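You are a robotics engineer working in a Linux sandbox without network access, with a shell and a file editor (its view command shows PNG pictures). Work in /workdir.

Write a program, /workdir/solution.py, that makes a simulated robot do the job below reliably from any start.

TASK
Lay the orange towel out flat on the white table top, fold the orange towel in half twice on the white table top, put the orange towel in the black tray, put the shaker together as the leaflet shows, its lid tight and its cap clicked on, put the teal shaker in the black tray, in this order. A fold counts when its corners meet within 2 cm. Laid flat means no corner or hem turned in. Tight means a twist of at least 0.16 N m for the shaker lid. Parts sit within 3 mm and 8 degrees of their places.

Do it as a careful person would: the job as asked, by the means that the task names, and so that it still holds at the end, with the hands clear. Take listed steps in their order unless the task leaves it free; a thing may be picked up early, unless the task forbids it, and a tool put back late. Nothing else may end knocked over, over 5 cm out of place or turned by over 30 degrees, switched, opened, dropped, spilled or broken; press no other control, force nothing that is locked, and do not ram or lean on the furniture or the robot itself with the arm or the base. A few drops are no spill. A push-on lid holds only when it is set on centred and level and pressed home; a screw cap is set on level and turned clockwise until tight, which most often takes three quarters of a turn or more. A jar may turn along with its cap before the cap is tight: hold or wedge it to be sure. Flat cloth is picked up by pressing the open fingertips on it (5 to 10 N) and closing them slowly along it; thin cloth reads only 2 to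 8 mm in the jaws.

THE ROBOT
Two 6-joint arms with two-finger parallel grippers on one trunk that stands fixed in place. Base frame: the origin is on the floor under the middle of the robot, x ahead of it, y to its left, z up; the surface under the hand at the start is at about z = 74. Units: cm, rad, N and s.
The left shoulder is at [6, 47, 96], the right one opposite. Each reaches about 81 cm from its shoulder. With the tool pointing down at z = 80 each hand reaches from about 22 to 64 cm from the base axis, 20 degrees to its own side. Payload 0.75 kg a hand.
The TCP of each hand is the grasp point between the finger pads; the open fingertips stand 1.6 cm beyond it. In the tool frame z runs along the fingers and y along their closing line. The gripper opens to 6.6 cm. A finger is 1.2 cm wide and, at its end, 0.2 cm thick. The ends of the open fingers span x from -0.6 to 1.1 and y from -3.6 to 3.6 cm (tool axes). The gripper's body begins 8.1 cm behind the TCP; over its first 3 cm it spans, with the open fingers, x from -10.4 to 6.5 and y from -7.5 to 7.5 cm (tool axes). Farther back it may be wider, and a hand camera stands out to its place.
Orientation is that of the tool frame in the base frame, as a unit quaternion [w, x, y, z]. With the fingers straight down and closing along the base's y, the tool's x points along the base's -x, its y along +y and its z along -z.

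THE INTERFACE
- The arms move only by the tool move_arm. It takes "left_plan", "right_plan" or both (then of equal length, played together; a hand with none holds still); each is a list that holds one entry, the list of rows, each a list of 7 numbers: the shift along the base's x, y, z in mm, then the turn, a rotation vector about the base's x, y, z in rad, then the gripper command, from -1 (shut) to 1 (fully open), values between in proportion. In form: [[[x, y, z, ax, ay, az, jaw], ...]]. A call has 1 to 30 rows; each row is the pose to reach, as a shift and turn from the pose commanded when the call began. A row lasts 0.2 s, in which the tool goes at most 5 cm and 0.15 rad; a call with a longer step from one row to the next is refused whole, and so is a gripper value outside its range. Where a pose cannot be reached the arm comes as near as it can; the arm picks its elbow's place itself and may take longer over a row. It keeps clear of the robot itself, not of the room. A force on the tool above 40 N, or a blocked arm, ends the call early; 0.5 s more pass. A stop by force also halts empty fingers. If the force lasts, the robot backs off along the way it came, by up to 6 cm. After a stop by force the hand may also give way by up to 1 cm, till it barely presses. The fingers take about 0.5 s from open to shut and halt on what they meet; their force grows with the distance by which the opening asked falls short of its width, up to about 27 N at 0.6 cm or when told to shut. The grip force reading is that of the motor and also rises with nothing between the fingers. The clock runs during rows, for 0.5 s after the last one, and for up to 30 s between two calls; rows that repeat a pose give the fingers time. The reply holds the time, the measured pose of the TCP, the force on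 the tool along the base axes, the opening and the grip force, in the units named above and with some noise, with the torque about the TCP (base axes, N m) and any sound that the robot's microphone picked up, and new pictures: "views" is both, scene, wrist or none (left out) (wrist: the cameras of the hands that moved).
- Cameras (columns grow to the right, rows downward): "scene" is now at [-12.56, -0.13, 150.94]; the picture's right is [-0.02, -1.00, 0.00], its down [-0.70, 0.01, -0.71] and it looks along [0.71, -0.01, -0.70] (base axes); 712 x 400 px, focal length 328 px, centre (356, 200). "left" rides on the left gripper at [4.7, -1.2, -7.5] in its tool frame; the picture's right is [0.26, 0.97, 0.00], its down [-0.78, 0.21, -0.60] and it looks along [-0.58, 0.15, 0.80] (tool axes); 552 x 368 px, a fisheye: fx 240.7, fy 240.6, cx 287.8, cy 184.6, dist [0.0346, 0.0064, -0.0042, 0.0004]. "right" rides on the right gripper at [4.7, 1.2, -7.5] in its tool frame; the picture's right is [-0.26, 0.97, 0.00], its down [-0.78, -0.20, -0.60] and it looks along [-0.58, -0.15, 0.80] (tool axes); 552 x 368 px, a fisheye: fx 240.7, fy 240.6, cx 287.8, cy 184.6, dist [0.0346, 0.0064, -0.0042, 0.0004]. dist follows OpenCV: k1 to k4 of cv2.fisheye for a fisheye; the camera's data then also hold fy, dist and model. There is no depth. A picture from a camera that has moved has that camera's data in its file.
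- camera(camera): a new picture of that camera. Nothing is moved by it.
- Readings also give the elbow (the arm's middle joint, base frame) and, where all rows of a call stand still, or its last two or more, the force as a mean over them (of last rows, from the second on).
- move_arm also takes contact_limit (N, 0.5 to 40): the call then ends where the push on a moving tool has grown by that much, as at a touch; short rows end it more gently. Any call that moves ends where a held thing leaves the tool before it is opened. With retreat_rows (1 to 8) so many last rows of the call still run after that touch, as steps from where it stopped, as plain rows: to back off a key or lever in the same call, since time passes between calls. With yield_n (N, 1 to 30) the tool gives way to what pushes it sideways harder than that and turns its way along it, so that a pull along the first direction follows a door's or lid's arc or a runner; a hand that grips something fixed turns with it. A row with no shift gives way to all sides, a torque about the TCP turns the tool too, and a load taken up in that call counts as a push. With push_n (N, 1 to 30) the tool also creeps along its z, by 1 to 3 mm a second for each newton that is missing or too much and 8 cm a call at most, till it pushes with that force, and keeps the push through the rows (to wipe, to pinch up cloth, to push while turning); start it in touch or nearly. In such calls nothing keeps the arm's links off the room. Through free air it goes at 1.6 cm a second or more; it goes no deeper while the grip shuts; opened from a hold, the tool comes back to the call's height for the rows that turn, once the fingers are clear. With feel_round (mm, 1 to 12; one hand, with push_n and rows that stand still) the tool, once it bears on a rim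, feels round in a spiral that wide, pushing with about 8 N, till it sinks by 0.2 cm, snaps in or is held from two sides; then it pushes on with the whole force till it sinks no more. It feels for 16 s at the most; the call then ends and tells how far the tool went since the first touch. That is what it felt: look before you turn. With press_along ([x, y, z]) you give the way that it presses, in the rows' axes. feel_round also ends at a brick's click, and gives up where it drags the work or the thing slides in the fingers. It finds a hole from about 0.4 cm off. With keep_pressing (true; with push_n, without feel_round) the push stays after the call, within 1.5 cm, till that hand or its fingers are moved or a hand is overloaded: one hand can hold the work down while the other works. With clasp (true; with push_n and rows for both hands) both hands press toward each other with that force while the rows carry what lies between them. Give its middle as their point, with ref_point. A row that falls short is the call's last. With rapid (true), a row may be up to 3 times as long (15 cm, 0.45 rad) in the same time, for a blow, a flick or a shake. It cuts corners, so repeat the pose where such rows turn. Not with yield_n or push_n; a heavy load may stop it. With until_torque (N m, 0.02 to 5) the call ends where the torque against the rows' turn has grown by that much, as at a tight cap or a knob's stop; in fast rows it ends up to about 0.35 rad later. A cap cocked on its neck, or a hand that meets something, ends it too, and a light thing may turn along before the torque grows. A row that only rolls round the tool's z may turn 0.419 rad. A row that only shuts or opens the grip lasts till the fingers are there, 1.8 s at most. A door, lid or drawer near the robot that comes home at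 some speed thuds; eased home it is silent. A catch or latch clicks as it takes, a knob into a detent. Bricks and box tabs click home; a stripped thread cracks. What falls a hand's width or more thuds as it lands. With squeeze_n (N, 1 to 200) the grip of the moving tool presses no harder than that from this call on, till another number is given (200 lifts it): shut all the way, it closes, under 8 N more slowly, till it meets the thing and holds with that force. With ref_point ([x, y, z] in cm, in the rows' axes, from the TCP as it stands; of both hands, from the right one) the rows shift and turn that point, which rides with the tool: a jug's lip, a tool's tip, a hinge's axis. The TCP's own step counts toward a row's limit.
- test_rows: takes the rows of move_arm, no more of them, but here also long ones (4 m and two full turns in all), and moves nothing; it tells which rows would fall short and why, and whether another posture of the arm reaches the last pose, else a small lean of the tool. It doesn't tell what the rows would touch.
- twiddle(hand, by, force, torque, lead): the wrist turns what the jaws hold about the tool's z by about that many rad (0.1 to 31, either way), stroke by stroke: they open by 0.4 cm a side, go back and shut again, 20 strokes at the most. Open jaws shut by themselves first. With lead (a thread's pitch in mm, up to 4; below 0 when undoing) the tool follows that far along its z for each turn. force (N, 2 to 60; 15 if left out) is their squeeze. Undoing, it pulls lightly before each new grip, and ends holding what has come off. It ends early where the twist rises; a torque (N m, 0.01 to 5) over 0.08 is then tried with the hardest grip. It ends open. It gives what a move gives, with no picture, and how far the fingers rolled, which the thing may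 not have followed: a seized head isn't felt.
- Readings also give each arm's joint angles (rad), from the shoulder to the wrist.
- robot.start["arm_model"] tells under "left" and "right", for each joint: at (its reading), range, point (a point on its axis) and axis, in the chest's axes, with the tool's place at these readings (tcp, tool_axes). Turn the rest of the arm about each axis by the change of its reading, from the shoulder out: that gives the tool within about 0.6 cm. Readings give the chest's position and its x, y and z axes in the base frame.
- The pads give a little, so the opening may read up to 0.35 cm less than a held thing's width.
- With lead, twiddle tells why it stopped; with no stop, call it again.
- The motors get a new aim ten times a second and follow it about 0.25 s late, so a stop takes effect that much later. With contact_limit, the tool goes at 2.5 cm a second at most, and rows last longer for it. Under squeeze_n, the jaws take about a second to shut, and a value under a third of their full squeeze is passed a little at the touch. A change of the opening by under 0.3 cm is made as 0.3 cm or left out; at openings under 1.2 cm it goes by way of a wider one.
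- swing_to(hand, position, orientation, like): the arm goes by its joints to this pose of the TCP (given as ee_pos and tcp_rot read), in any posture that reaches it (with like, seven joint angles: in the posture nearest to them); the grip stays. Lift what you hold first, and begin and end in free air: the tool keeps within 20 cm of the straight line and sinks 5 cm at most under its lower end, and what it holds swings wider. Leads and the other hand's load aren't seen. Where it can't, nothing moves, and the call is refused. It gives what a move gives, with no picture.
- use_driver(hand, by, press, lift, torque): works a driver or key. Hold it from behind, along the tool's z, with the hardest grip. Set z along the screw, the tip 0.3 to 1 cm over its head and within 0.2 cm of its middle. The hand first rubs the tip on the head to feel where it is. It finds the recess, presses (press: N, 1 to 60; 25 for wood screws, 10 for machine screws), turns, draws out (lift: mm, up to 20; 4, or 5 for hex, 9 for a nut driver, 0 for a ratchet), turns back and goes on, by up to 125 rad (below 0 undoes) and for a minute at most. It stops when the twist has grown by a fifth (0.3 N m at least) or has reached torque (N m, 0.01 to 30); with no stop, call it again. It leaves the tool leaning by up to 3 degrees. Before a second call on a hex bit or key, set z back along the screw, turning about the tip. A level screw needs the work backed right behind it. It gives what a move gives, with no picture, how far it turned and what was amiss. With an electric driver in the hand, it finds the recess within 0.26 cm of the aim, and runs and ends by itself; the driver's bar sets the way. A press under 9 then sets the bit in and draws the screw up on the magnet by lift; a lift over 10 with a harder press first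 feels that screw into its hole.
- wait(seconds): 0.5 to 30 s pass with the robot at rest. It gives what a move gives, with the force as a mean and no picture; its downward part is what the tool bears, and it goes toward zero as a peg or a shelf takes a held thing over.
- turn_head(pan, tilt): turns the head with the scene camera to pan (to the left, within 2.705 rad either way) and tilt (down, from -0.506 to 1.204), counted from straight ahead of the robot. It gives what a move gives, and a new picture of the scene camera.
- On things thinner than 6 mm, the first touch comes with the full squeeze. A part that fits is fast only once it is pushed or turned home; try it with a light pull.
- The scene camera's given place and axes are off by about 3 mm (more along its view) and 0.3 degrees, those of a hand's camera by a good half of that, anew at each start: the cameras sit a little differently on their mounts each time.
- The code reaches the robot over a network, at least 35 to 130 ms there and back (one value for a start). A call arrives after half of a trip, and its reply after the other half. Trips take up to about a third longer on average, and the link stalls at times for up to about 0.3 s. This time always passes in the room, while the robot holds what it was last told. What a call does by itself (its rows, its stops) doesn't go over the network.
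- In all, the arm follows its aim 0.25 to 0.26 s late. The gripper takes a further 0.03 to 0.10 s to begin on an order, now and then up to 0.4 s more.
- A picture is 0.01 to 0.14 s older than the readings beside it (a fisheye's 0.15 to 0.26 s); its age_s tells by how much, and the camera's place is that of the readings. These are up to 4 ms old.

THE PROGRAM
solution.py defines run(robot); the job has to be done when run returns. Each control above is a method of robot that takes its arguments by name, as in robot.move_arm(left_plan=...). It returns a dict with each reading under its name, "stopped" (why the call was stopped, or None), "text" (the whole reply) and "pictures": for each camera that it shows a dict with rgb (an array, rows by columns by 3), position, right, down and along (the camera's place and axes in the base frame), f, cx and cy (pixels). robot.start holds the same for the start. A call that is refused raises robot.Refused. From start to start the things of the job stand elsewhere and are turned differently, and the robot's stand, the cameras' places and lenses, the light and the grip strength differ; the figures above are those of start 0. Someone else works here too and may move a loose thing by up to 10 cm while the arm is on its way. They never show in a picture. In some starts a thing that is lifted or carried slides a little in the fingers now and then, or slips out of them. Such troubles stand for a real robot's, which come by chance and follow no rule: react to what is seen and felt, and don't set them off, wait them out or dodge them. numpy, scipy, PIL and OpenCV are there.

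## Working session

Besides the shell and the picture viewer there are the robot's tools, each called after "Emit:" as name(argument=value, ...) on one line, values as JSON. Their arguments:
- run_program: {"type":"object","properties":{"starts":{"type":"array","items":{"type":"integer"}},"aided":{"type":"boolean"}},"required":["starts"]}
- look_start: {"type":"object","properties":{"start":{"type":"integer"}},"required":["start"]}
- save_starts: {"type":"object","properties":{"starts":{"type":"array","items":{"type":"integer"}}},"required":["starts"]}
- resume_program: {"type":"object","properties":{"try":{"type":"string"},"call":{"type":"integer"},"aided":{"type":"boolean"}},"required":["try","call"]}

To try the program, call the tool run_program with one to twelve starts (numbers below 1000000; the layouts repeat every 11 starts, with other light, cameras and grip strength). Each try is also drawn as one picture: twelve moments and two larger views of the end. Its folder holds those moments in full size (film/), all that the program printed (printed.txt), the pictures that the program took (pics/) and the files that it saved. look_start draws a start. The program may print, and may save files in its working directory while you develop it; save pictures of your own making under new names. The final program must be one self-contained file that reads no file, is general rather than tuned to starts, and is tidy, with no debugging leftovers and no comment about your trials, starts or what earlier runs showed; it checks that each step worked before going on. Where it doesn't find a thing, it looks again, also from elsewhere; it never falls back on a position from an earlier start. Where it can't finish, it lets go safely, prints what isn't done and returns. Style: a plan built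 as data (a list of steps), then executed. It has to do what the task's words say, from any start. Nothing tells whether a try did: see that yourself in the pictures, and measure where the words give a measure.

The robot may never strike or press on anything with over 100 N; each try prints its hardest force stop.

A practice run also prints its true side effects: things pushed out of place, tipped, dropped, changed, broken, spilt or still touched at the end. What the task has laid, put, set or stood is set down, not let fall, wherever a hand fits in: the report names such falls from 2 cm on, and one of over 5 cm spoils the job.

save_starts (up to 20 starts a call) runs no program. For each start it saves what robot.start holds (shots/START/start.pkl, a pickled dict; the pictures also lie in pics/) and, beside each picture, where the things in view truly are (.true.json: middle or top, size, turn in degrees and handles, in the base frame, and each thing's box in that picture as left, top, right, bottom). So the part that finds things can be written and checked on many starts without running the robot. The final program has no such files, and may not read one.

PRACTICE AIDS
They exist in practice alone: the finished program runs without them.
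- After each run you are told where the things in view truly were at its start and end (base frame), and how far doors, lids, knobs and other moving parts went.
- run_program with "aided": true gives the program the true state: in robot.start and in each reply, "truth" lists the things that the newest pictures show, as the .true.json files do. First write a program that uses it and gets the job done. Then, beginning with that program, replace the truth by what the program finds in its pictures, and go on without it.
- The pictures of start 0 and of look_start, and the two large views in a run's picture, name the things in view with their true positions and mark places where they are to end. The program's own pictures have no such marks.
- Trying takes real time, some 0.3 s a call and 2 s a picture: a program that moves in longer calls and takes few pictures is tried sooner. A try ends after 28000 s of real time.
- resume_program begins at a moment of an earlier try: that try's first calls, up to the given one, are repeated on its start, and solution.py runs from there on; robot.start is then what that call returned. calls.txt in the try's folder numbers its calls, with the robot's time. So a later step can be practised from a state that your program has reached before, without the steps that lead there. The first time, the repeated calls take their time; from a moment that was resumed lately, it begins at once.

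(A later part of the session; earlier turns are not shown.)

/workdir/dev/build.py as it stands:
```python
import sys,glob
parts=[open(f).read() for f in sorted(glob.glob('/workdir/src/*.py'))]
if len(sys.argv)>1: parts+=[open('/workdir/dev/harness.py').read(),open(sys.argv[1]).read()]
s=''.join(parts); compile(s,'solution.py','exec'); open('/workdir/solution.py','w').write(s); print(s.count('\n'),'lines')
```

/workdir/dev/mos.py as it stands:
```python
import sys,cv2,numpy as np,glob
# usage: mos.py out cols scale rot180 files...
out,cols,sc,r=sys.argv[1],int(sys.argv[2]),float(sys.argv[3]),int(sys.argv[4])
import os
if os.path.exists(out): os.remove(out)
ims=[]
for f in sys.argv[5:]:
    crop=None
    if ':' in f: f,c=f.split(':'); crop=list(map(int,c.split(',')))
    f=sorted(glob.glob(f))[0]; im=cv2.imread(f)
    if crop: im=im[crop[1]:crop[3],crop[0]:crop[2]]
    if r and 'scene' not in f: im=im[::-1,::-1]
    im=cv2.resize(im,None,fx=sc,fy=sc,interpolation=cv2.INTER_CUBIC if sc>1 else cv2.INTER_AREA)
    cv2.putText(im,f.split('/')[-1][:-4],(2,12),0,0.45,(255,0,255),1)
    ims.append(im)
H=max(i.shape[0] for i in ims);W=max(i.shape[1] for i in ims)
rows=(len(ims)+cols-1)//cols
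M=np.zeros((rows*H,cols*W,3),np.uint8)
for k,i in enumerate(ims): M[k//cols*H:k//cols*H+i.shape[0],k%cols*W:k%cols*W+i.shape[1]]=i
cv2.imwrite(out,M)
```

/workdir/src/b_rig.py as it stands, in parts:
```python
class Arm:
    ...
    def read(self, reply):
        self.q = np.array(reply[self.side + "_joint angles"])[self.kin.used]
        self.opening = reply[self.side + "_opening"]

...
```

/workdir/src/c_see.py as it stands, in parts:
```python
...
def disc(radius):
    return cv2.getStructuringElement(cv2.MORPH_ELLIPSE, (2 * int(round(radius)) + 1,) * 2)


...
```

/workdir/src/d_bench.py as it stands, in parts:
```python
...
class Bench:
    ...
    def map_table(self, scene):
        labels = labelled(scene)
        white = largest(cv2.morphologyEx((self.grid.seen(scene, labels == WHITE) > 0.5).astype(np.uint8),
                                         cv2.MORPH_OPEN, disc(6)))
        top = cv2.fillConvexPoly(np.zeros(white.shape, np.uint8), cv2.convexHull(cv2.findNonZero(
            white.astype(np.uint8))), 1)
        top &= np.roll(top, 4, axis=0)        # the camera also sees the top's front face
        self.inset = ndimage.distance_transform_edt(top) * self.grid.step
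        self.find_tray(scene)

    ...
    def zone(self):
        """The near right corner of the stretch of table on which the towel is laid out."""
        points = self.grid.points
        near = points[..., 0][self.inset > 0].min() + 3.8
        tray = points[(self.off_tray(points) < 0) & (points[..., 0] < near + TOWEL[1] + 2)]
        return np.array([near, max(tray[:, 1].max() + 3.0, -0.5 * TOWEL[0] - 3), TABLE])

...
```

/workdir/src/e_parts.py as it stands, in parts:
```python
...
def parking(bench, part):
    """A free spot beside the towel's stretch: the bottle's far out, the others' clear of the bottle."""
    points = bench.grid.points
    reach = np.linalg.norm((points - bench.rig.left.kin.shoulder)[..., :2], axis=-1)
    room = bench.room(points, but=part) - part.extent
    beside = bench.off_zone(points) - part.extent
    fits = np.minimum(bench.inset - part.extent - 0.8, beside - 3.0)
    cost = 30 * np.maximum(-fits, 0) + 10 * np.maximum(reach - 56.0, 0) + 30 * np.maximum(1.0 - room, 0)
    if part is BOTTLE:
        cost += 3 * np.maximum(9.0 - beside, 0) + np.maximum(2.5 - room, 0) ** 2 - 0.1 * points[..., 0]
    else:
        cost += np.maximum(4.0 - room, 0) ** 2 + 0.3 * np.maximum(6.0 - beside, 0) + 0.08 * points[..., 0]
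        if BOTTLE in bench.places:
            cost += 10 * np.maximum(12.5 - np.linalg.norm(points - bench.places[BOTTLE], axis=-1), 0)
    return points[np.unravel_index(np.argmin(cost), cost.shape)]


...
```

```bash
cd /workdir && python3 - <<'E'
def sub(f,a,b,c=1):
    s=open(f).read(); assert s.count(a)>=1,(f,a); open(f,'w').write(s.replace(a,b,c))
sub('src/d_bench.py','''        top &= np.roll(top, 4, axis=0)        # the camera also sees the top's front face
''','''        top = cv2.erode(top, disc(3))         # the camera also sees the top's edges
''')
sub('src/e_parts.py',"0.3 * np.maximum(6.0 - beside, 0) + 0.08 * points[..., 0]\n","0.3 * np.maximum(6.0 - beside, 0) + 0.08 * points[..., 0]\n        cost += np.maximum(reach + part.extent - 50.0, 0)\n")
sub('src/d_bench.py',"min() + 3.8","min() + 4.0")
E
sed -i 's/^b.inset=.*/b.inset=ndimage.distance_transform_edt(cv2.erode((b.inset>0).astype(np.uint8),disc(3)))*.25/' tmp/o.py; python3 dev/build.py dev/x6.py; python3 tmp/o.py | tail -52 | cut -c1-60
```

```text
1622 lines
[[50.848727037827786, 22.26552266586962], [65.6322843625764,
[[48.61903849615585, 0.3081770488038167], [64.17962094903085
[ 25.25 -56.75  74.  ] [69.75 39.   74.  ]
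0 zone [ 29.25 -25.5 ] {'bottle': [50.0, 16.0], 'ball': [41.
      ball False [27.75 27.5 ] room 5.2
      cap False [34.  24.5] room 3.6
      bottle False [60.75 35.25] room 3.9
1 zone [ 29.25 -25.25] {'bottle': [38.0, 14.0], 'ball': [45.
      cap False [27.5 35.5] room 4.2
      bottle False [60.75 35.5 ] room 1.5
      ball False [34.75 36.25] room 4.0
2 zone [ 29.25 -25.5 ] {'bottle': [47.0, 10.0], 'ball': [39.
      cap False [27.25 27.  ] room 4.1
      bottle False [56.75 35.5 ] room 2.4
      ball False [28.  34.5] room 4.2
3 zone [ 29.25 -22.  ] {'bottle': [52.0, 18.0], 'ball': [36.
      lid False [53.5  35.25] room 3.5
      ball False [34.   36.25] room 2.2
      bottle False [60.75 35.5 ] room 1.4
      cap False [27.5 36.5] room 2.8
4 zone [ 29.25 -21.75] {'bottle': [51.0, 18.0], 'ball': [34.
      lid False [29.25 35.25] room 2.8
      strainer False [53.75 35.75] room 3.5
      ball False [33.25 28.25] room 3.2
      cap False [27.25 28.5 ] room 2.7
      bottle False [60.75 35.25] room 1.6
5 zone [ 29.25 -25.5 ] {'bottle': [47.0, 10.0], 'ball': [32.
      ring False [45.25 33.  ] room 2.6
      ball False [28. 35.] room 4.1
      bottle False [60.75 35.25] room 3.1
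6 zone [ 29.25 -25.25] {'bottle': [51.0, 15.0], 'ball': [35.
      ball False [27.75 27.75] room 10.0
      cap False [27.5  35.25] room 4.2
      bottle False [56.  35.5] room 2.5
7 zone [ 29.25 -25.5 ] {'bottle': [38.0, 13.0], 'ball': [30.
      ball False [27.75 27.5 ] room 4.7
      cap False [27.5 35. ] room 4.2
      bottle False [59.  35.5] room 1.5
8 zone [ 29.25 -22.25] {'bottle': [50.0, 12.0], 'ball': [33.
      ball False [28.  33.5] room 4.0
      cap False [34.5  36.75] room 3.9
      bottle False [60.75 35.5 ] room 1.1
9 zone [ 29.25 -25.5 ] {'bottle': [50.0, 18.0], 'ball': [38.
      strainer False [28.5  28.25] room 8.4
      ball False [30.75 36.25] room 3.9
      cap False [36.   26.75] room 3.7
      bottle False [53.5 35.5] room 1.6
10 zone [ 29.25 -24.75] {'bottle': [44.0, 13.0], 'ball': [37
      ring False [31.5 32. ] room 4.0
      ball False [50.25 36.5 ] room 3.9
      cap False [40.25 36.75] room 3.2
      bottle False [58.25 35.5 ] room 2.5
```

Emit:
run_program(starts=[0,1,3,5,7,9], aided=true)

```text
start 0: the program crashed; ended at 298 s after 144 calls; force stops 0; side effects: none; picture: runs/022_start0/film.png
truly, at the start (base frame, cm): orange towel middle [62.5, 12.7, 76.5], its own corners [[65.9, 21.6, 74.3], [59.9, 7.1, 74.3], [56.5, -2.1, 74.3], [67.2, 23.5, 74.3]], 24% lying open; white table top top [59.5, -9.0, 74.0], turned -90.0 degrees; black tray top [52.1, -42.5, 74.4], turned -99.0 degrees; teal shaker middle [49.6, 15.8, 81.5], turned -106.0 degrees; whisk ball middle [41.0, 9.6, 75.8], turned -88.0 degrees; yellow strainer middle [34.0, 34.8, 75.1], turned -79.0 degrees; carry ring middle [44.3, 30.1, 74.4], turned 16.0 degrees; shaker lid middle [54.9, 27.5, 76.3], turned 87.0 degrees; spout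 cap middle [35.7, 11.7, 74.8], turned 89.0 degrees; blue tap lever middle [42.7, 44.7, 74.8], turned -90.0 degrees; white tap lever middle [51.7, 44.7, 74.8], turned -90.0 degrees; orange seal cup middle [41.5, 51.8, 74.6], turned -90.0 degrees; coil spring middle [46.5, 51.7, 74.7], turned -90.0 degrees; screw bonnet middle [52.5, 50.8, 74.8], turned 90.0 degrees
truly, at the end (base frame, cm): orange towel middle [49.3, -17.6, 75.2], its own corners [[49.8, 6.4, 74.3], [42.4, -28.7, 74.3], [62.8, -18.5, 75.6], [49.3, -16.3, 74.3]], 43% lying open; white table top top [59.5, -9.0, 74.0], turned -90.0 degrees; black tray top [52.1, -42.5, 74.4], turned -99.0 degrees; teal shaker middle [60.0, 34.5, 81.5], turned -158.0 degrees; whisk ball middle [27.9, 28.0, 75.8], turned -83.0 degrees; yellow strainer middle [34.0, 34.8, 75.1], turned -79.0 degrees; carry ring middle [44.3, 30.1, 74.4], turned 16.0 degrees; shaker lid middle [54.9, 27.5, 76.3], turned 87.0 degrees; spout cap middle [27.2, 36.3, 74.8], turned 97.0 degrees; orange seal cup middle [41.5, 57.3, 74.6], turned -90.0 degrees; orange seal cup middle [41.5, 51.8, 74.6], turned -90.0 degrees; blue tap lever middle [42.7, 44.7, 74.8], turned -90.0 degrees; folded blue t-shirt middle [44.5, -72.7, 79.2], turned -90.0 degrees; folded blue t-shirt middle [44.5, -73.2, 77.1], turned -89.0 degrees; folded blue t-shirt middle [44.5, -72.7, 75.0], turned -91.0 degrees; screw bonnet middle [52.5, 57.8, 74.8], turned 90.0 degrees
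 -0.2 ] tilt 0
    tray (array([ 49.3 , -42.36,  74.  ]), -8.972624979059276, 31.257504752240973, 23.70631414264794) {'name': 'black tray', 'top': [52.1, -42.5, 74.4], 'size': [22.4, 34.4], 'yaw': -99.0}
== checkpoint cal call 54 t 123.0 real 93
zone [ 29.25 -25.25  74.  ] ['bottle', 'ball', 'cap']
>> room c121 [[65.9, 21.6, 74.3], [59.9, 7.1, 74.3], [56.5, -2.1, 74.3], [67.2, 23.5, 74.3]] 0.24 82.8 open 6.55 6.59 sides [15.69  9.81 27.75  2.3 ]
    bottle [60.5  34.09 74.  ] score 0.93 err [ 0.5  -0.41] tilt 0
    ball [28.47 27.81 74.  ] score 0.79 err [ 0.57 -0.19] tilt 0
    ring [43.59 29.5  74.  ] score 0.64 err [ 0.45 -0.27] tilt 0
    strainer [34.34 34.56 74.  ] score 0.84 err [ 0.34 -0.24] tilt 0
    lid [55.38 27.09 74.  ] score 0.93 err [ 0.48 -0.41] tilt 0
    cap [27.75 36.22 74.  ] score 0.96 err [ 0.55 -0.08] tilt 0
    tray (array([ 49.3 , -42.36,  74.  ]), -8.972624979059276, 31.257504752240973, 23.70631414264794) {'name': 'black tray', 'top': [52.1, -42.5, 74.4], 'size': [22.4, 34.4], 'yaw': -99.0}
== checkpoint room call 121 t 228.5 real 164
   corners [([56.3, -2.2], 39, np.float64(0.99)), ([67.8, 26.4], -122, np.float64(1.62)), ([55.9, 21.9], -14, np.float64(2.3))]
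pinch_up -> True
>> pinch_up c130 [[65.9, 21.6, 74.3], [59.9, 7.1, 74.3], [56.2, -2.4, 76.3], [67.2, 23.5, 74.3]] 0.23 82.9 open 6.55 0.65 sides [15.69 10.2  28.14  2.3 ]
draw_out -> 
>> draw_out c136 [[49.8, 6.4, 74.3], [42.0, -29.0, 74.3], [43.9, -31.7, 97.9], [49.3, -16.3, 74.3]] 0.37 97.9 open 6.55 0.47 sides [36.25  3.3  16.32 22.71]
   corners [([50.1, 6.1], -86, np.float64(0.52))]
   corners [([64.0, -19.5], -138, np.float64(0.45)), ([50.1, 6.1], -86, np.float64(0.51))]
pair_from_kite -> False
>> pair_from_kite c144 [[49.8, 6.4, 74.3], [42.4, -28.7, 74.3], [62.8, -18.5, 75.6], [49.3, -16.3, 74.3]] 0.43 79.5 open 6.55 4.55 sides [35.87 22.81 13.68 22.71]
Traceback (most recent call last):
  File "solution.py", line 1622, in run
    towel(job)
    ~~~~~^^^^^
  File "solution.py", line 1616, in towel
    do(job); print('CHECK',do.__name__,check(job)); tw(job,do.__name__); mark(job,do.__name__)
    ~~^^^^^
  File "solution.py", line 1413, in spread
    raise Trouble("no long hem of the towel came free")
<run_path>.Trouble: no long hem of the towel came free

start 1: the program crashed; ended at 313 s after 152 calls; force stops 1, the hardest at 40 N; side effects: guest towel is still touched; picture: runs/022_start1/film.png
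truly, at the start (base frame, cm): orange towel middle [62.4, 12.2, 76.4], its own corners [[65.6, 22.9, 74.3], [59.7, 7.6, 74.3], [52.9, -2.4, 74.3], [67.5, 23.6, 78.5]], 29% lying open; white table top top [59.5, -9.0, 74.0], turned -90.0 degrees; black tray top [50.9, -41.2, 74.4], turned -83.0 degrees; teal shaker middle [37.6, 13.9, 81.5], turned -70.0 degrees; whisk ball middle [44.9, 15.8, 75.8], turned -97.0 degrees; yellow strainer middle [29.0, 27.5, 75.1], turned -95.0 degrees; carry ring middle [44.7, 30.0, 74.4], turned 34.0 degrees; shaker lid middle [55.2, 30.7, 76.3], turned 71.0 degrees; spout cap middle [53.3, 20.9, 74.8], turned 96.0 degrees; blue tap lever middle [42.7, 44.7, 74.8], turned -90.0 degrees; black tray middle [50.9, -41.2, 75.4], turned -83.0 degrees
truly, at the end (base frame, cm): orange towel middle [54.8, -3.4, 89.5], its own corners [[51.4, 10.5, 105.8], [63.6, 1.3, 74.3], [61.1, -3.9, 78.8], [50.4, -16.7, 105.6]], 17% lying open; black tray top [50.9, -41.2, 74.4], turned -83.0 degrees; teal shaker middle [60.5, 35.3, 81.5], turned -66.0 degrees; whisk ball middle [34.9, 36.1, 75.8], turned -94.0 degrees; yellow strainer middle [29.0, 27.5, 75.1], turned -95.0 degrees; carry ring middle [44.7, 30.0, 74.4], turned 34.0 degrees; shaker lid middle [55.2, 30.7, 76.3], turned 71.0 degrees; spout cap middle [27.4, 35.4, 74.8], turned 96.0 degrees; shaker leaflet middle [78.6, 8.1, 87.3], turned -78.0 degrees; black tray middle [50.9, -41.2, 75.4], turned -83.0 degrees
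 the hardest at 40 N
   [129] move_arm: stops so far: 1, the hardest at 40 N
draw_out -> 
>> draw_out c130 [[50.2, 7.7, 74.3], [46.1, -29.9, 74.5], [44.8, -31.4, 97.1], [40.0, -13.8, 74.3]] 0.27 97.1 open 6.55 0.4 sides [37.82  1.98 18.24 23.8 ]
   corners [([40.4, -13.8], -12, np.float64(0.61)), ([50.3, 7.8], -120, np.float64(0.71))]
   [132] move_arm: stops so far: 1, the hardest at 40 N
   [133] move_arm: stops so far: 1, the hardest at 40 N
   [134] move_arm: stops so far: 1, the hardest at 40 N
   [135] move_arm: stops so far: 1, the hardest at 40 N
   [136] move_arm: stops so far: 1, the hardest at 40 N
   corners [([40.4, -13.7], -15, np.float64(0.54)), ([62.7, -19.6], -123, np.float64(0.99)), ([50.4, 7.6], -118, np.float64(0.67))]
   [138] move_arm: stops so far: 1, the hardest at 40 N
   [139] move_arm: stops so far: 1, the hardest at 40 N
   [142] move_arm: stops so far: 1, the hardest at 40 N
   [143] move_arm: stops so far: 1, the hardest at 40 N
   [144] move_arm: stops so far: 1, the hardest at 40 N
   [145] move_arm: stops so far: 1, the hardest at 40 N
   [146] move_arm: stops so far: 1, the hardest at 40 N
   [147] move_arm: stops so far: 1, the hardest at 40 N
pinch_up -> True
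>> pinch_up c148 [[49.9, 5.2, 76.7], [47.1, -29.8, 75.0], [57.9, -19.2, 76.9], [40.0, -13.4, 76.9]] 0.32 78.8 open 0.29 0.43 sides [35.11 15.13 18.82 21.07]
pair_from_kite -> True
>> pair_from_kite c149 [[49.9, 5.2, 76.7], [47.1, -29.8, 75.0], [57.9, -19.2, 76.9], [40.0, -13.4, 76.9]] 0.32 78.8 open 0.29 0.43 sides [35.11 15.13 18.82 21.07]
   [150] move_arm: stops so far: 1, the hardest at 40 N
   [151] move_arm: stops so far: 1, the hardest at 40 N
stretch -> 25.616429600579696
>> stretch c152 [[51.4, 10.5, 105.8], [63.6, 1.3, 74.3], [61.1, -3.9, 78.8], [50.4, -16.7, 105.6]] 0.17 107.1 open 0.29 0.4 sides [15.28  5.77 16.68 27.22]
Traceback (most recent call last):
  File "solution.py", line 1622, in run
    towel(job)
    ~~~~~^^^^^
  File "solution.py", line 1616, in towel
    do(job); print('CHECK',do.__name__,check(job)); tw(job,do.__name__); mark(job,do.__name__)
    ~~^^^^^
  File "solution.py", line 1416, in spread
    raise Trouble("the hands do not hold the ends of a long hem")
<run_path>.Trouble: the hands do not hold the ends of a long hem

start 3: the program crashed; ended at 354 s after 184 calls; force stops 0; side effects: guest towel is still touched; picture: runs/022_start3/film.png
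truly, at the start (base frame, cm): orange towel middle [62.2, 12.5, 76.7], its own corners [[65.8, 21.8, 74.3], [59.8, 7.1, 74.3], [56.1, -2.1, 74.3], [67.3, 22.3, 74.4]], 22% lying open; white table top top [59.5, -9.0, 74.0], turned -90.0 degrees; black tray top [50.7, -39.1, 74.4], turned -77.0 degrees; teal shaker middle [51.6, 17.8, 81.5], turned -91.0 degrees; whisk ball middle [35.8, 14.2, 75.8], turned -89.0 degrees; yellow strainer middle [30.7, 30.5, 75.1], turned -76.0 degrees; carry ring middle [43.5, 31.6, 74.4], turned 0.0 degrees; shaker lid middle [60.8, 25.7, 76.3], turned 56.0 degrees; spout cap middle [48.4, 24.9, 74.8], turned 82.0 degrees; orange seal cup middle [41.5, 57.3, 74.6], turned -90.0 degrees; orange seal cup middle [41.5, 51.8, 74.6], turned -90.0 degrees; screw bonnet middle [52.5, 57.8, 74.8], turned 90.0 degrees; coil spring middle [46.5, 51.7, 74.7], turned -90.0 degrees; tap body middle [51.8, 90.8, 77.2], turned -90.0 degrees; valve stem middle [43.0, 96.7, 78.1], turned -90.0 degrees; screw bonnet middle [52.5, 50.8, 74.8], turned 90.0 degrees
truly, at the end (base frame, cm): orange towel middle [52.7, -0.7, 87.8], its own corners [[51.1, 13.9, 106.4], [55.7, -1.3, 74.3], [58.6, -16.4, 74.6], [48.4, -12.7, 105.2]], 24% lying open; white table top top [59.5, -9.0, 74.0], turned -90.0 degrees; black tray top [50.7, -39.1, 74.4], turned -77.0 degrees; teal shaker middle [60.6, 35.3, 81.5], turned -130.0 degrees; whisk ball middle [33.6, 36.3, 75.8], turned -124.0 degrees; yellow strainer middle [30.7, 30.5, 75.1], turned -76.0 degrees; carry ring middle [43.5, 31.6, 74.4], turned 0.0 degrees; shaker lid middle [53.8, 35.3, 76.3], turned 64.0 degrees; spout cap middle [27.1, 36.4, 74.8], turned 83.0 degrees; shaker leaflet middle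 [77.1, 0.6, 87.3], turned -91.0 degrees; black tray middle [50.7, -39.1, 75.4], turned -77.0 degrees
all [33.75 36.34 74.  ] score 0.51 err [0.15 0.04] tilt 0
    ring [42.66 31.72 74.  ] score 0.59 err [0.36 0.12] tilt 0
    strainer [31.   30.59 74.  ] score 0.78 err [0.3  0.09] tilt 0
    lid [54.09 35.38 74.  ] score 0.92 err [0.29 0.08] tilt 0
    cap [27.28 36.53 74.  ] score 0.91 err [0.18 0.13] tilt 0
    tray (array([ 51.04, -38.71,  74.  ]), 13.535864532706682, 36.152317225372904, 24.0850394066171) {'name': 'black tray', 'top': [50.7, -39.1, 74.4], 'size': [22.4, 34.4], 'yaw': -77.0}
== checkpoint room call 147 t 263.6 real 228
   corners [([56.2, -1.6], 41, np.float64(0.76)), ([77.2, 17.8], 177, np.float64(0.77)), ([69.8, 26.3], -127, np.float64(2.18)), ([56.0, 22.7], -21, np.float64(1.98))]
pinch_up -> True
>> pinch_up c156 [[65.8, 21.7, 74.3], [59.8, 7.1, 74.3], [56.4, -2.9, 76.5], [67.3, 22.3, 74.4]] 0.22 82.6 open 6.59 0.65 sides [15.78 10.56 27.46  1.62]
draw_out -> 
>> draw_out c162 [[52.3, 6.3, 74.3], [40.2, -23.8, 74.8], [44.7, -27.8, 98.5], [34.5, -9.7, 76.9]] 0.31 98.5 open 6.59 0.5 sides [32.44  6.02 20.78 23.93]
   corners [([52.5, 6.3], -146, np.float64(0.41)), ([46.0, 7.0], -62, np.float64(1.19)), ([35.7, -9.7], -25, np.float64(0.81))]
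   corners [([52.4, 6.3], -145, np.float64(0.41)), ([46.1, 7.2], -64, np.float64(1.12)), ([35.8, -9.9], -24, np.float64(0.95))]
pinch_up -> True
>> pinch_up c180 [[50.9, 4.9, 76.5], [39.9, -23.2, 74.8], [59.6, -14.9, 76.0], [34.2, -9.3, 76.9]] 0.36 78.5 open 0.25 0.36 sides [30.18 21.38 26.01 21.92]
pair_from_kite -> True
>> pair_from_kite c181 [[50.9, 4.9, 76.6], [39.9, -23.2, 74.8], [59.7, -14.9, 76.0], [34.2, -9.3, 76.9]] 0.36 78.5 open 0.25 0.36 sides [30.18 21.47 26.11 21.92]
stretch -> 25.399057356902734
>> stretch c184 [[51.1, 13.9, 106.4], [55.7, -1.3, 74.3], [58.6, -16.4, 74.6], [48.4, -12.7, 105.2]] 0.24 106.4 open 0.25 0.22 sides [15.88 15.38 10.85 26.74]
Traceback (most recent call last):
  File "solution.py", line 1622, in run
    towel(job)
    ~~~~~^^^^^
  File "solution.py", line 1616, in towel
    do(job); print('CHECK',do.__name__,check(job)); tw(job,do.__name__); mark(job,do.__name__)
    ~~^^^^^
  File "solution.py", line 1416, in spread
    raise Trouble("the hands do not hold the ends of a long hem")
<run_path>.Trouble: the hands do not hold the ends of a long hem

start 5: the program crashed; ended at 74 s after 37 calls; force stops 0; side effects: none; picture: runs/022_start5/film.png
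truly, at the start (base frame, cm): orange towel middle [62.4, 12.7, 76.5], its own corners [[65.9, 21.6, 74.3], [59.9, 7.1, 74.3], [56.5, -2.1, 74.3], [67.2, 23.3, 74.3]], 24% lying open; white table top top [59.5, -9.0, 74.0], turned -90.0 degrees; black tray top [53.4, -43.9, 74.4], turned -83.0 degrees; teal shaker middle [46.9, 9.5, 81.5], turned -69.0 degrees; whisk ball middle [31.6, 16.2, 75.8], turned -83.0 degrees; yellow strainer middle [30.2, 26.7, 75.1], turned -68.0 degrees; carry ring middle [50.7, 18.9, 74.4], turned -14.0 degrees; shaker lid middle [55.1, 28.3, 76.3], turned 77.0 degrees; spout cap middle [41.3, 24.6, 74.8], turned 93.0 degrees; black tray middle [53.4, -43.9, 75.4], turned -83.0 degrees
truly, at the end (base frame, cm): orange towel middle [62.4, 12.7, 76.5], its own corners [[65.9, 21.6, 74.3], [59.9, 7.1, 74.3], [56.5, -2.1, 74.3], [67.2, 23.3, 74.3]], 24% lying open; white table top top [59.5, -9.0, 74.0], turned -90.0 degrees; black tray top [53.4, -43.9, 74.4], turned -83.0 degrees; teal shaker middle [46.9, 9.5, 81.5], turned -69.0 degrees; whisk ball middle [31.6, 16.2, 75.8], turned -83.0 degrees; yellow strainer middle [30.2, 26.7, 75.1], turned -68.0 degrees; carry ring middle [50.7, 18.9, 74.4], turned -14.0 degrees; shaker lid middle [55.1, 28.3, 76.3], turned 77.0 degrees; spout cap middle [41.3, 24.6, 74.8], turned 93.0 degrees; orange seal cup middle [41.5, 57.3, 74.6], turned -90.0 degrees; orange seal cup middle [41.5, 51.8, 74.6], turned -90.0 degrees; blue tap lever middle [42.7, 44.7, 74.8], turned -90.0 degrees; folded blue t-shirt middle [44.5, -72.7, 79.2], turned -90.0 degrees; folded blue t-shirt middle [44.5, -73.2, 77.1], turned -89.0 degrees; folded blue t-shirt middle [44.5, -72.7, 75.0], turned -91.0 degrees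; screw bonnet middle [52.5, 57.8, 74.8], turned 90.0 degrees
Traceback (most recent call last):
  File "solution.py", line 1619, in run
    calibrate(job); report(job); mark(job,'cal')
    ~~~~~~~~~^^^^^
  File "solution.py", line 880, in calibrate
    bench.map_table(views[-1])
    ~~~~~~~~~~~~~~~^^^^^^^^^^^
  File "solution.py", line 791, in map_table
    self.find_tray(scene)
    ~~~~~~~~~~~~~~^^^^^^^
  File "solution.py", line 799, in find_tray
    raise Trouble("the tray is not to be seen")
<run_path>.Trouble: the tray is not to be seen

start 7: the program crashed; ended at 167 s after 79 calls; force stops 0; side effects: none; picture: runs/022_start7/film.png
truly, at the start (base frame, cm): orange towel middle [62.5, 12.7, 76.5], its own corners [[65.9, 21.6, 74.3], [59.9, 7.1, 74.3], [56.5, -2.1, 74.3], [67.2, 23.5, 74.3]], 24% lying open; white table top top [59.5, -9.0, 74.0], turned -90.0 degrees; black tray top [46.1, -43.7, 74.4], turned -97.0 degrees; teal shaker middle [37.5, 13.1, 81.5], turned -81.0 degrees; whisk ball middle [29.5, 18.0, 75.8], turned -103.0 degrees; yellow strainer middle [36.9, 27.5, 75.1], turned -66.0 degrees; carry ring middle [50.6, 32.4, 74.4], turned -37.0 degrees; shaker lid middle [65.0, 31.1, 76.3], turned 123.0 degrees; spout cap middle [53.6, 18.7, 74.8], turned 100.0 degrees; blue tap lever middle [42.7, 44.7, 74.8], turned -90.0 degrees
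truly, at the end (base frame, cm): orange towel middle [62.5, 12.7, 76.5], its own corners [[65.9, 21.6, 74.3], [59.9, 7.1, 74.3], [56.5, -2.1, 74.3], [67.2, 23.5, 74.3]], 24% lying open; white table top top [59.5, -9.0, 74.0], turned -90.0 degrees; black tray top [46.1, -43.7, 74.4], turned -97.0 degrees; teal shaker middle [37.5, 13.1, 81.5], turned -81.0 degrees; whisk ball middle [27.6, 27.7, 75.8], turned -110.0 degrees; yellow strainer middle [36.9, 27.5, 75.1], turned -66.0 degrees; carry ring middle [50.6, 32.4, 74.4], turned -37.0 degrees; shaker lid middle [65.0, 31.1, 76.3], turned 123.0 degrees; spout cap middle [53.6, 18.7, 74.8], turned 100.0 degrees; blue tap lever middle [42.7, 44.7, 74.8], turned -90.0 degrees; folded blue t-shirt middle [44.5, -72.7, 79.2], turned -90.0 degrees; white tap lever middle [51.7, 44.7, 74.8], turned -90.0 degrees; coil spring middle [46.5, 51.7, 74.7], turned -90.0 degrees; folded blue t-shirt middle [44.5, -73.2, 77.1], turned -89.0 degrees; black tray middle [46.1, -43.7, 75.4], turned -97.0 degrees; orange seal cup middle [41.5, 57.3, 74.6], turned -90.0 degrees
    bottle [37.38 13.88 74.  ] score 0.84 err [-0.12  0.78] tilt 0
    ball [29.25 18.28 74.  ] score 0.71 err [-0.25  0.28] tilt 0
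    ring [49.22 33.5  74.  ] score 0.62 err [-0.42  0.38] tilt 0
    strainer [36.5  27.69 74.  ] score 0.86 err [-0.4   0.19] tilt 0
    lid [64.53 31.56 74.  ] score 0.85 err [-0.47  0.46] tilt 0
    cap [53.38 19.03 74.  ] score 0.86 err [-0.23  0.33] tilt 0
    tray (array([ 46.13, -41.95,  74.  ]), -6.203447450109024, 36.610448094725974, 21.40112318324258) {'name': 'black tray', 'centre': [46.1, -43.7, 75.4], 'size': [23.0, 35.0, 2.8], 'yaw': -97.0, 'tilt': 0, 'foot_top_z': [74.0, 76.8]}
== checkpoint cal call 55 t 128.8 real 101
zone [ 29.  -25.5  74. ] ['bottle', 'ball', 'cap']
Traceback (most recent call last):
  File "solution.py", line 1621, in run
    make_room(job); job.bench.park(); tw(job,'room'); report(job); mark(job,'room')
    ~~~~~~~~~^^^^^
  File "solution.py", line 1093, in make_room
    pick(job, part)
    ~~~~^^^^^^^^^^^
  File "solution.py", line 991, in pick
    pose = approach(bench, part, yaws_for)
  File "solution.py", line 970, in approach
    bench.go(arm, p + over, R, opening=FULL_OPENING)
    ~~~~~~~~^^^^^^^^^^^^^^^^^^^^^^^^^^^^^^^^^^^^^^^^
  File "solution.py", line 869, in go
    return self.rig.follow({arm: [(above, R), (p, R)]}, speed=16, opening=opening)
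           ~~~~~~~~~~~~~~~^^^^^^^^^^^^^^^^^^^^^^^^^^^^^^^^^^^^^^^^^^^^^^^^^^^^^^^^
  File "solution.py", line 344, in follow
    commands[arm] = (arm.aims(path), [jaw] * len(path))
                     ~~~~~~~~^^^^^^
  File "solution.py", line 247, in aims
    raise Trouble(f"the {self.side} hand cannot reach {np.round(p)}")
<run_path>.Trouble: the left hand cannot reach [40. 24. 97.]

start 9: the program crashed; ended at 310 s after 158 calls; force stops 0; side effects: none; picture: runs/022_start9/film.png
truly, at the start (base frame, cm): orange towel middle [62.2, 12.7, 76.7], its own corners [[65.9, 21.6, 74.3], [59.9, 7.1, 74.3], [56.4, -2.1, 74.3], [68.5, 22.0, 78.6]], 22% lying open; white table top top [59.5, -9.0, 74.0], turned -90.0 degrees; black tray top [47.0, -41.1, 74.4], turned -92.0 degrees; teal shaker middle [50.3, 18.1, 81.5], turned -95.0 degrees; whisk ball middle [38.1, 11.6, 75.8], turned -92.0 degrees; yellow strainer middle [30.5, 17.2, 75.1], turned -126.0 degrees; carry ring middle [45.1, 33.6, 74.4], turned 1.0 degrees; shaker lid middle [59.2, 30.8, 76.3], turned 54.0 degrees; spout cap middle [39.6, 22.5, 74.8], turned 93.0 degrees; black tray middle [47.0, -41.1, 75.4], turned -92.0 degrees
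truly, at the end (base frame, cm): orange towel middle [46.9, -17.1, 75.4], its own corners [[45.3, 7.0, 74.4], [52.4, -29.1, 74.6], [62.3, -20.9, 76.6], [40.7, -13.3, 74.3]], 41% lying open; white table top top [59.5, -9.0, 74.0], turned -90.0 degrees; black tray top [47.0, -41.1, 74.4], turned -92.0 degrees; teal shaker middle [53.1, 35.2, 81.5], turned -91.0 degrees; whisk ball middle [31.6, 36.1, 75.8], turned -113.0 degrees; yellow strainer middle [28.2, 28.5, 75.1], turned -131.0 degrees; carry ring middle [45.1, 33.6, 74.4], turned 1.0 degrees; shaker lid middle [59.2, 30.8, 76.3], turned 54.0 degrees; spout cap middle [35.6, 26.9, 74.8], turned 50.0 degrees; orange seal cup middle [41.5, 57.3, 74.6], turned -90.0 degrees; orange seal cup middle [41.5, 51.8, 74.6], turned -90.0 degrees; blue tap lever middle [42.7, 44.7, 74.8], turned -90.0 degrees; folded blue t-shirt middle [44.5, -72.7, 79.2], turned -90.0 degrees; coil spring middle [46.5, 57.2, 74.7], turned -90.0 degrees; coil spring middle [46.5, 51.7, 74.7], turned -90.0 degrees; folded blue t-shirt middle [44.5, -73.2, 77.1], turned -89.0 degrees
, 23.743788801287145) {'name': 'black tray', 'centre': [47.0, -41.1, 75.4], 'size': [23.0, 35.0, 2.8], 'yaw': -92.0, 'tilt': 0, 'foot_top_z': [74.0, 76.8]}
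== checkpoint cal call 54 t 125.1 real 98
zone [ 29.  -25.5  74. ] ['bottle', 'ball', 'strainer', 'cap']
>> room c135 [[65.9, 21.6, 74.3], [59.9, 7.1, 74.3], [56.4, -2.1, 74.3], [68.5, 22.0, 78.6]] 0.22 82.6 open 6.56 6.59 sides [15.69  9.84 26.97  2.63]
    bottle [53.5  34.97 74.  ] score 0.88 err [ 0.4  -0.23] tilt 0
    ball [32.06 36.06 74.  ] score 0.89 err [ 0.46 -0.04] tilt 0
    ring [44.03 33.53 74.  ] score 0.66 err [ 0.13 -0.05] tilt 0
    strainer [28.44 28.44 74.  ] score 0.89 err [ 0.24 -0.06] tilt 0
    lid [59.44 30.53 74.  ] score 0.91 err [ 0.24 -0.27] tilt 0
    cap [35.94 26.69 74.  ] score 0.97 err [ 0.34 -0.21] tilt 0
    tray (array([ 46.74, -41.11,  74.  ]), -2.0454058761189344, 36.57489439491851, 23.743788801287145) {'name': 'black tray', 'top': [47.0, -41.1, 74.4], 'size': [22.4, 34.4], 'yaw': -92.0}
== checkpoint room call 135 t 245.9 real 183
   corners [([56.1, -2.3], 43, np.float64(1.03)), ([79.5, 18.9], -169, np.float64(1.28)), ([74.5, 25.0], -108, np.float64(0.93)), ([68.2, 26.5], -131, np.float64(1.91)), ([56.1, 22.4], -22, np.float64(1.8))]
pinch_up -> True
>> pinch_up c144 [[65.9, 21.6, 74.3], [59.9, 7.1, 74.3], [56.3, -2.6, 76.2], [68.5, 22.0, 78.6]] 0.22 82.6 open 6.56 0.62 sides [15.69 10.35 27.46  2.63]
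draw_out -> 
>> draw_out c150 [[45.3, 7.0, 74.4], [50.6, -29.4, 75.2], [44.3, -32.0, 98.0], [40.7, -13.3, 74.3]] 0.36 98.0 open 6.56 0.42 sides [36.78  6.82 19.04 20.81]
   corners [([45.4, 7.0], -91, np.float64(0.58))]
   corners [([45.3, 6.9], -90, np.float64(0.49))]
pair_from_kite -> False
>> pair_from_kite c158 [[45.3, 7.0, 74.4], [52.4, -29.1, 74.6], [62.3, -20.9, 76.6], [40.7, -13.3, 74.3]] 0.41 80.2 open 6.56 4.5 sides [36.79 12.85 22.9  20.81]
Traceback (most recent call last):
  File "solution.py", line 1622, in run
    towel(job)
    ~~~~~^^^^^
  File "solution.py", line 1616, in towel
    do(job); print('CHECK',do.__name__,check(job)); tw(job,do.__name__); mark(job,do.__name__)
    ~~^^^^^
  File "solution.py", line 1413, in spread
    raise Trouble("no long hem of the towel came free")
<run_path>.Trouble: no long hem of the towel came free
```

```bash
cd /workdir && grep -n -A2 STOPPED runs/022_start1/printed.txt | cut -c1-400; grep -n "" runs/022_start1/calls.txt | sed -n 120,132p | cut -c1-200; python3 dev/mos.py tmp/m.png 4 1.25 1 $(for s in 0 1 3 9; do ls runs/022_start$s/v/*draw_out_scene.png; done | sed 's/$/:170,40,550,320/') $(for s in 0 1 3 9; do ls runs/022_start$s/v/*pair_from_kite_scene.png; done | sed 's/$/:170,40,550,320/') $(for s in 5 7; do ls runs/022_start$s/pics/*scene*.png | tail -1; done | sed 's/$/:170,40,550,320/')
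```

```text
1:   [48] move_arm STOPPED: stopped in row 2 (right hand): the force on the tool passed its limit at 40 N (the readings are from after the stop); the commanded pose is now the measured one
2-   [48] move_arm: stops so far: 1, the hardest at 40 N
3-   [49] move_arm: stops so far: 1, the hardest at 40 N
120:120 234.3 s move_arm
121:121 236.4 s move_arm
122:122 241.2 s move_arm
123:123 242.8 s move_arm
124:124 242.9 s camera
125:125 250.1 s move_arm
126:126 254.1 s move_arm
127:127 256.2 s wait
128:128 263.2 s move_arm
129:129 266.4 s move_arm
130:130 266.4 s camera
131:131 266.5 s camera
132:132 271.8 s move_arm
```

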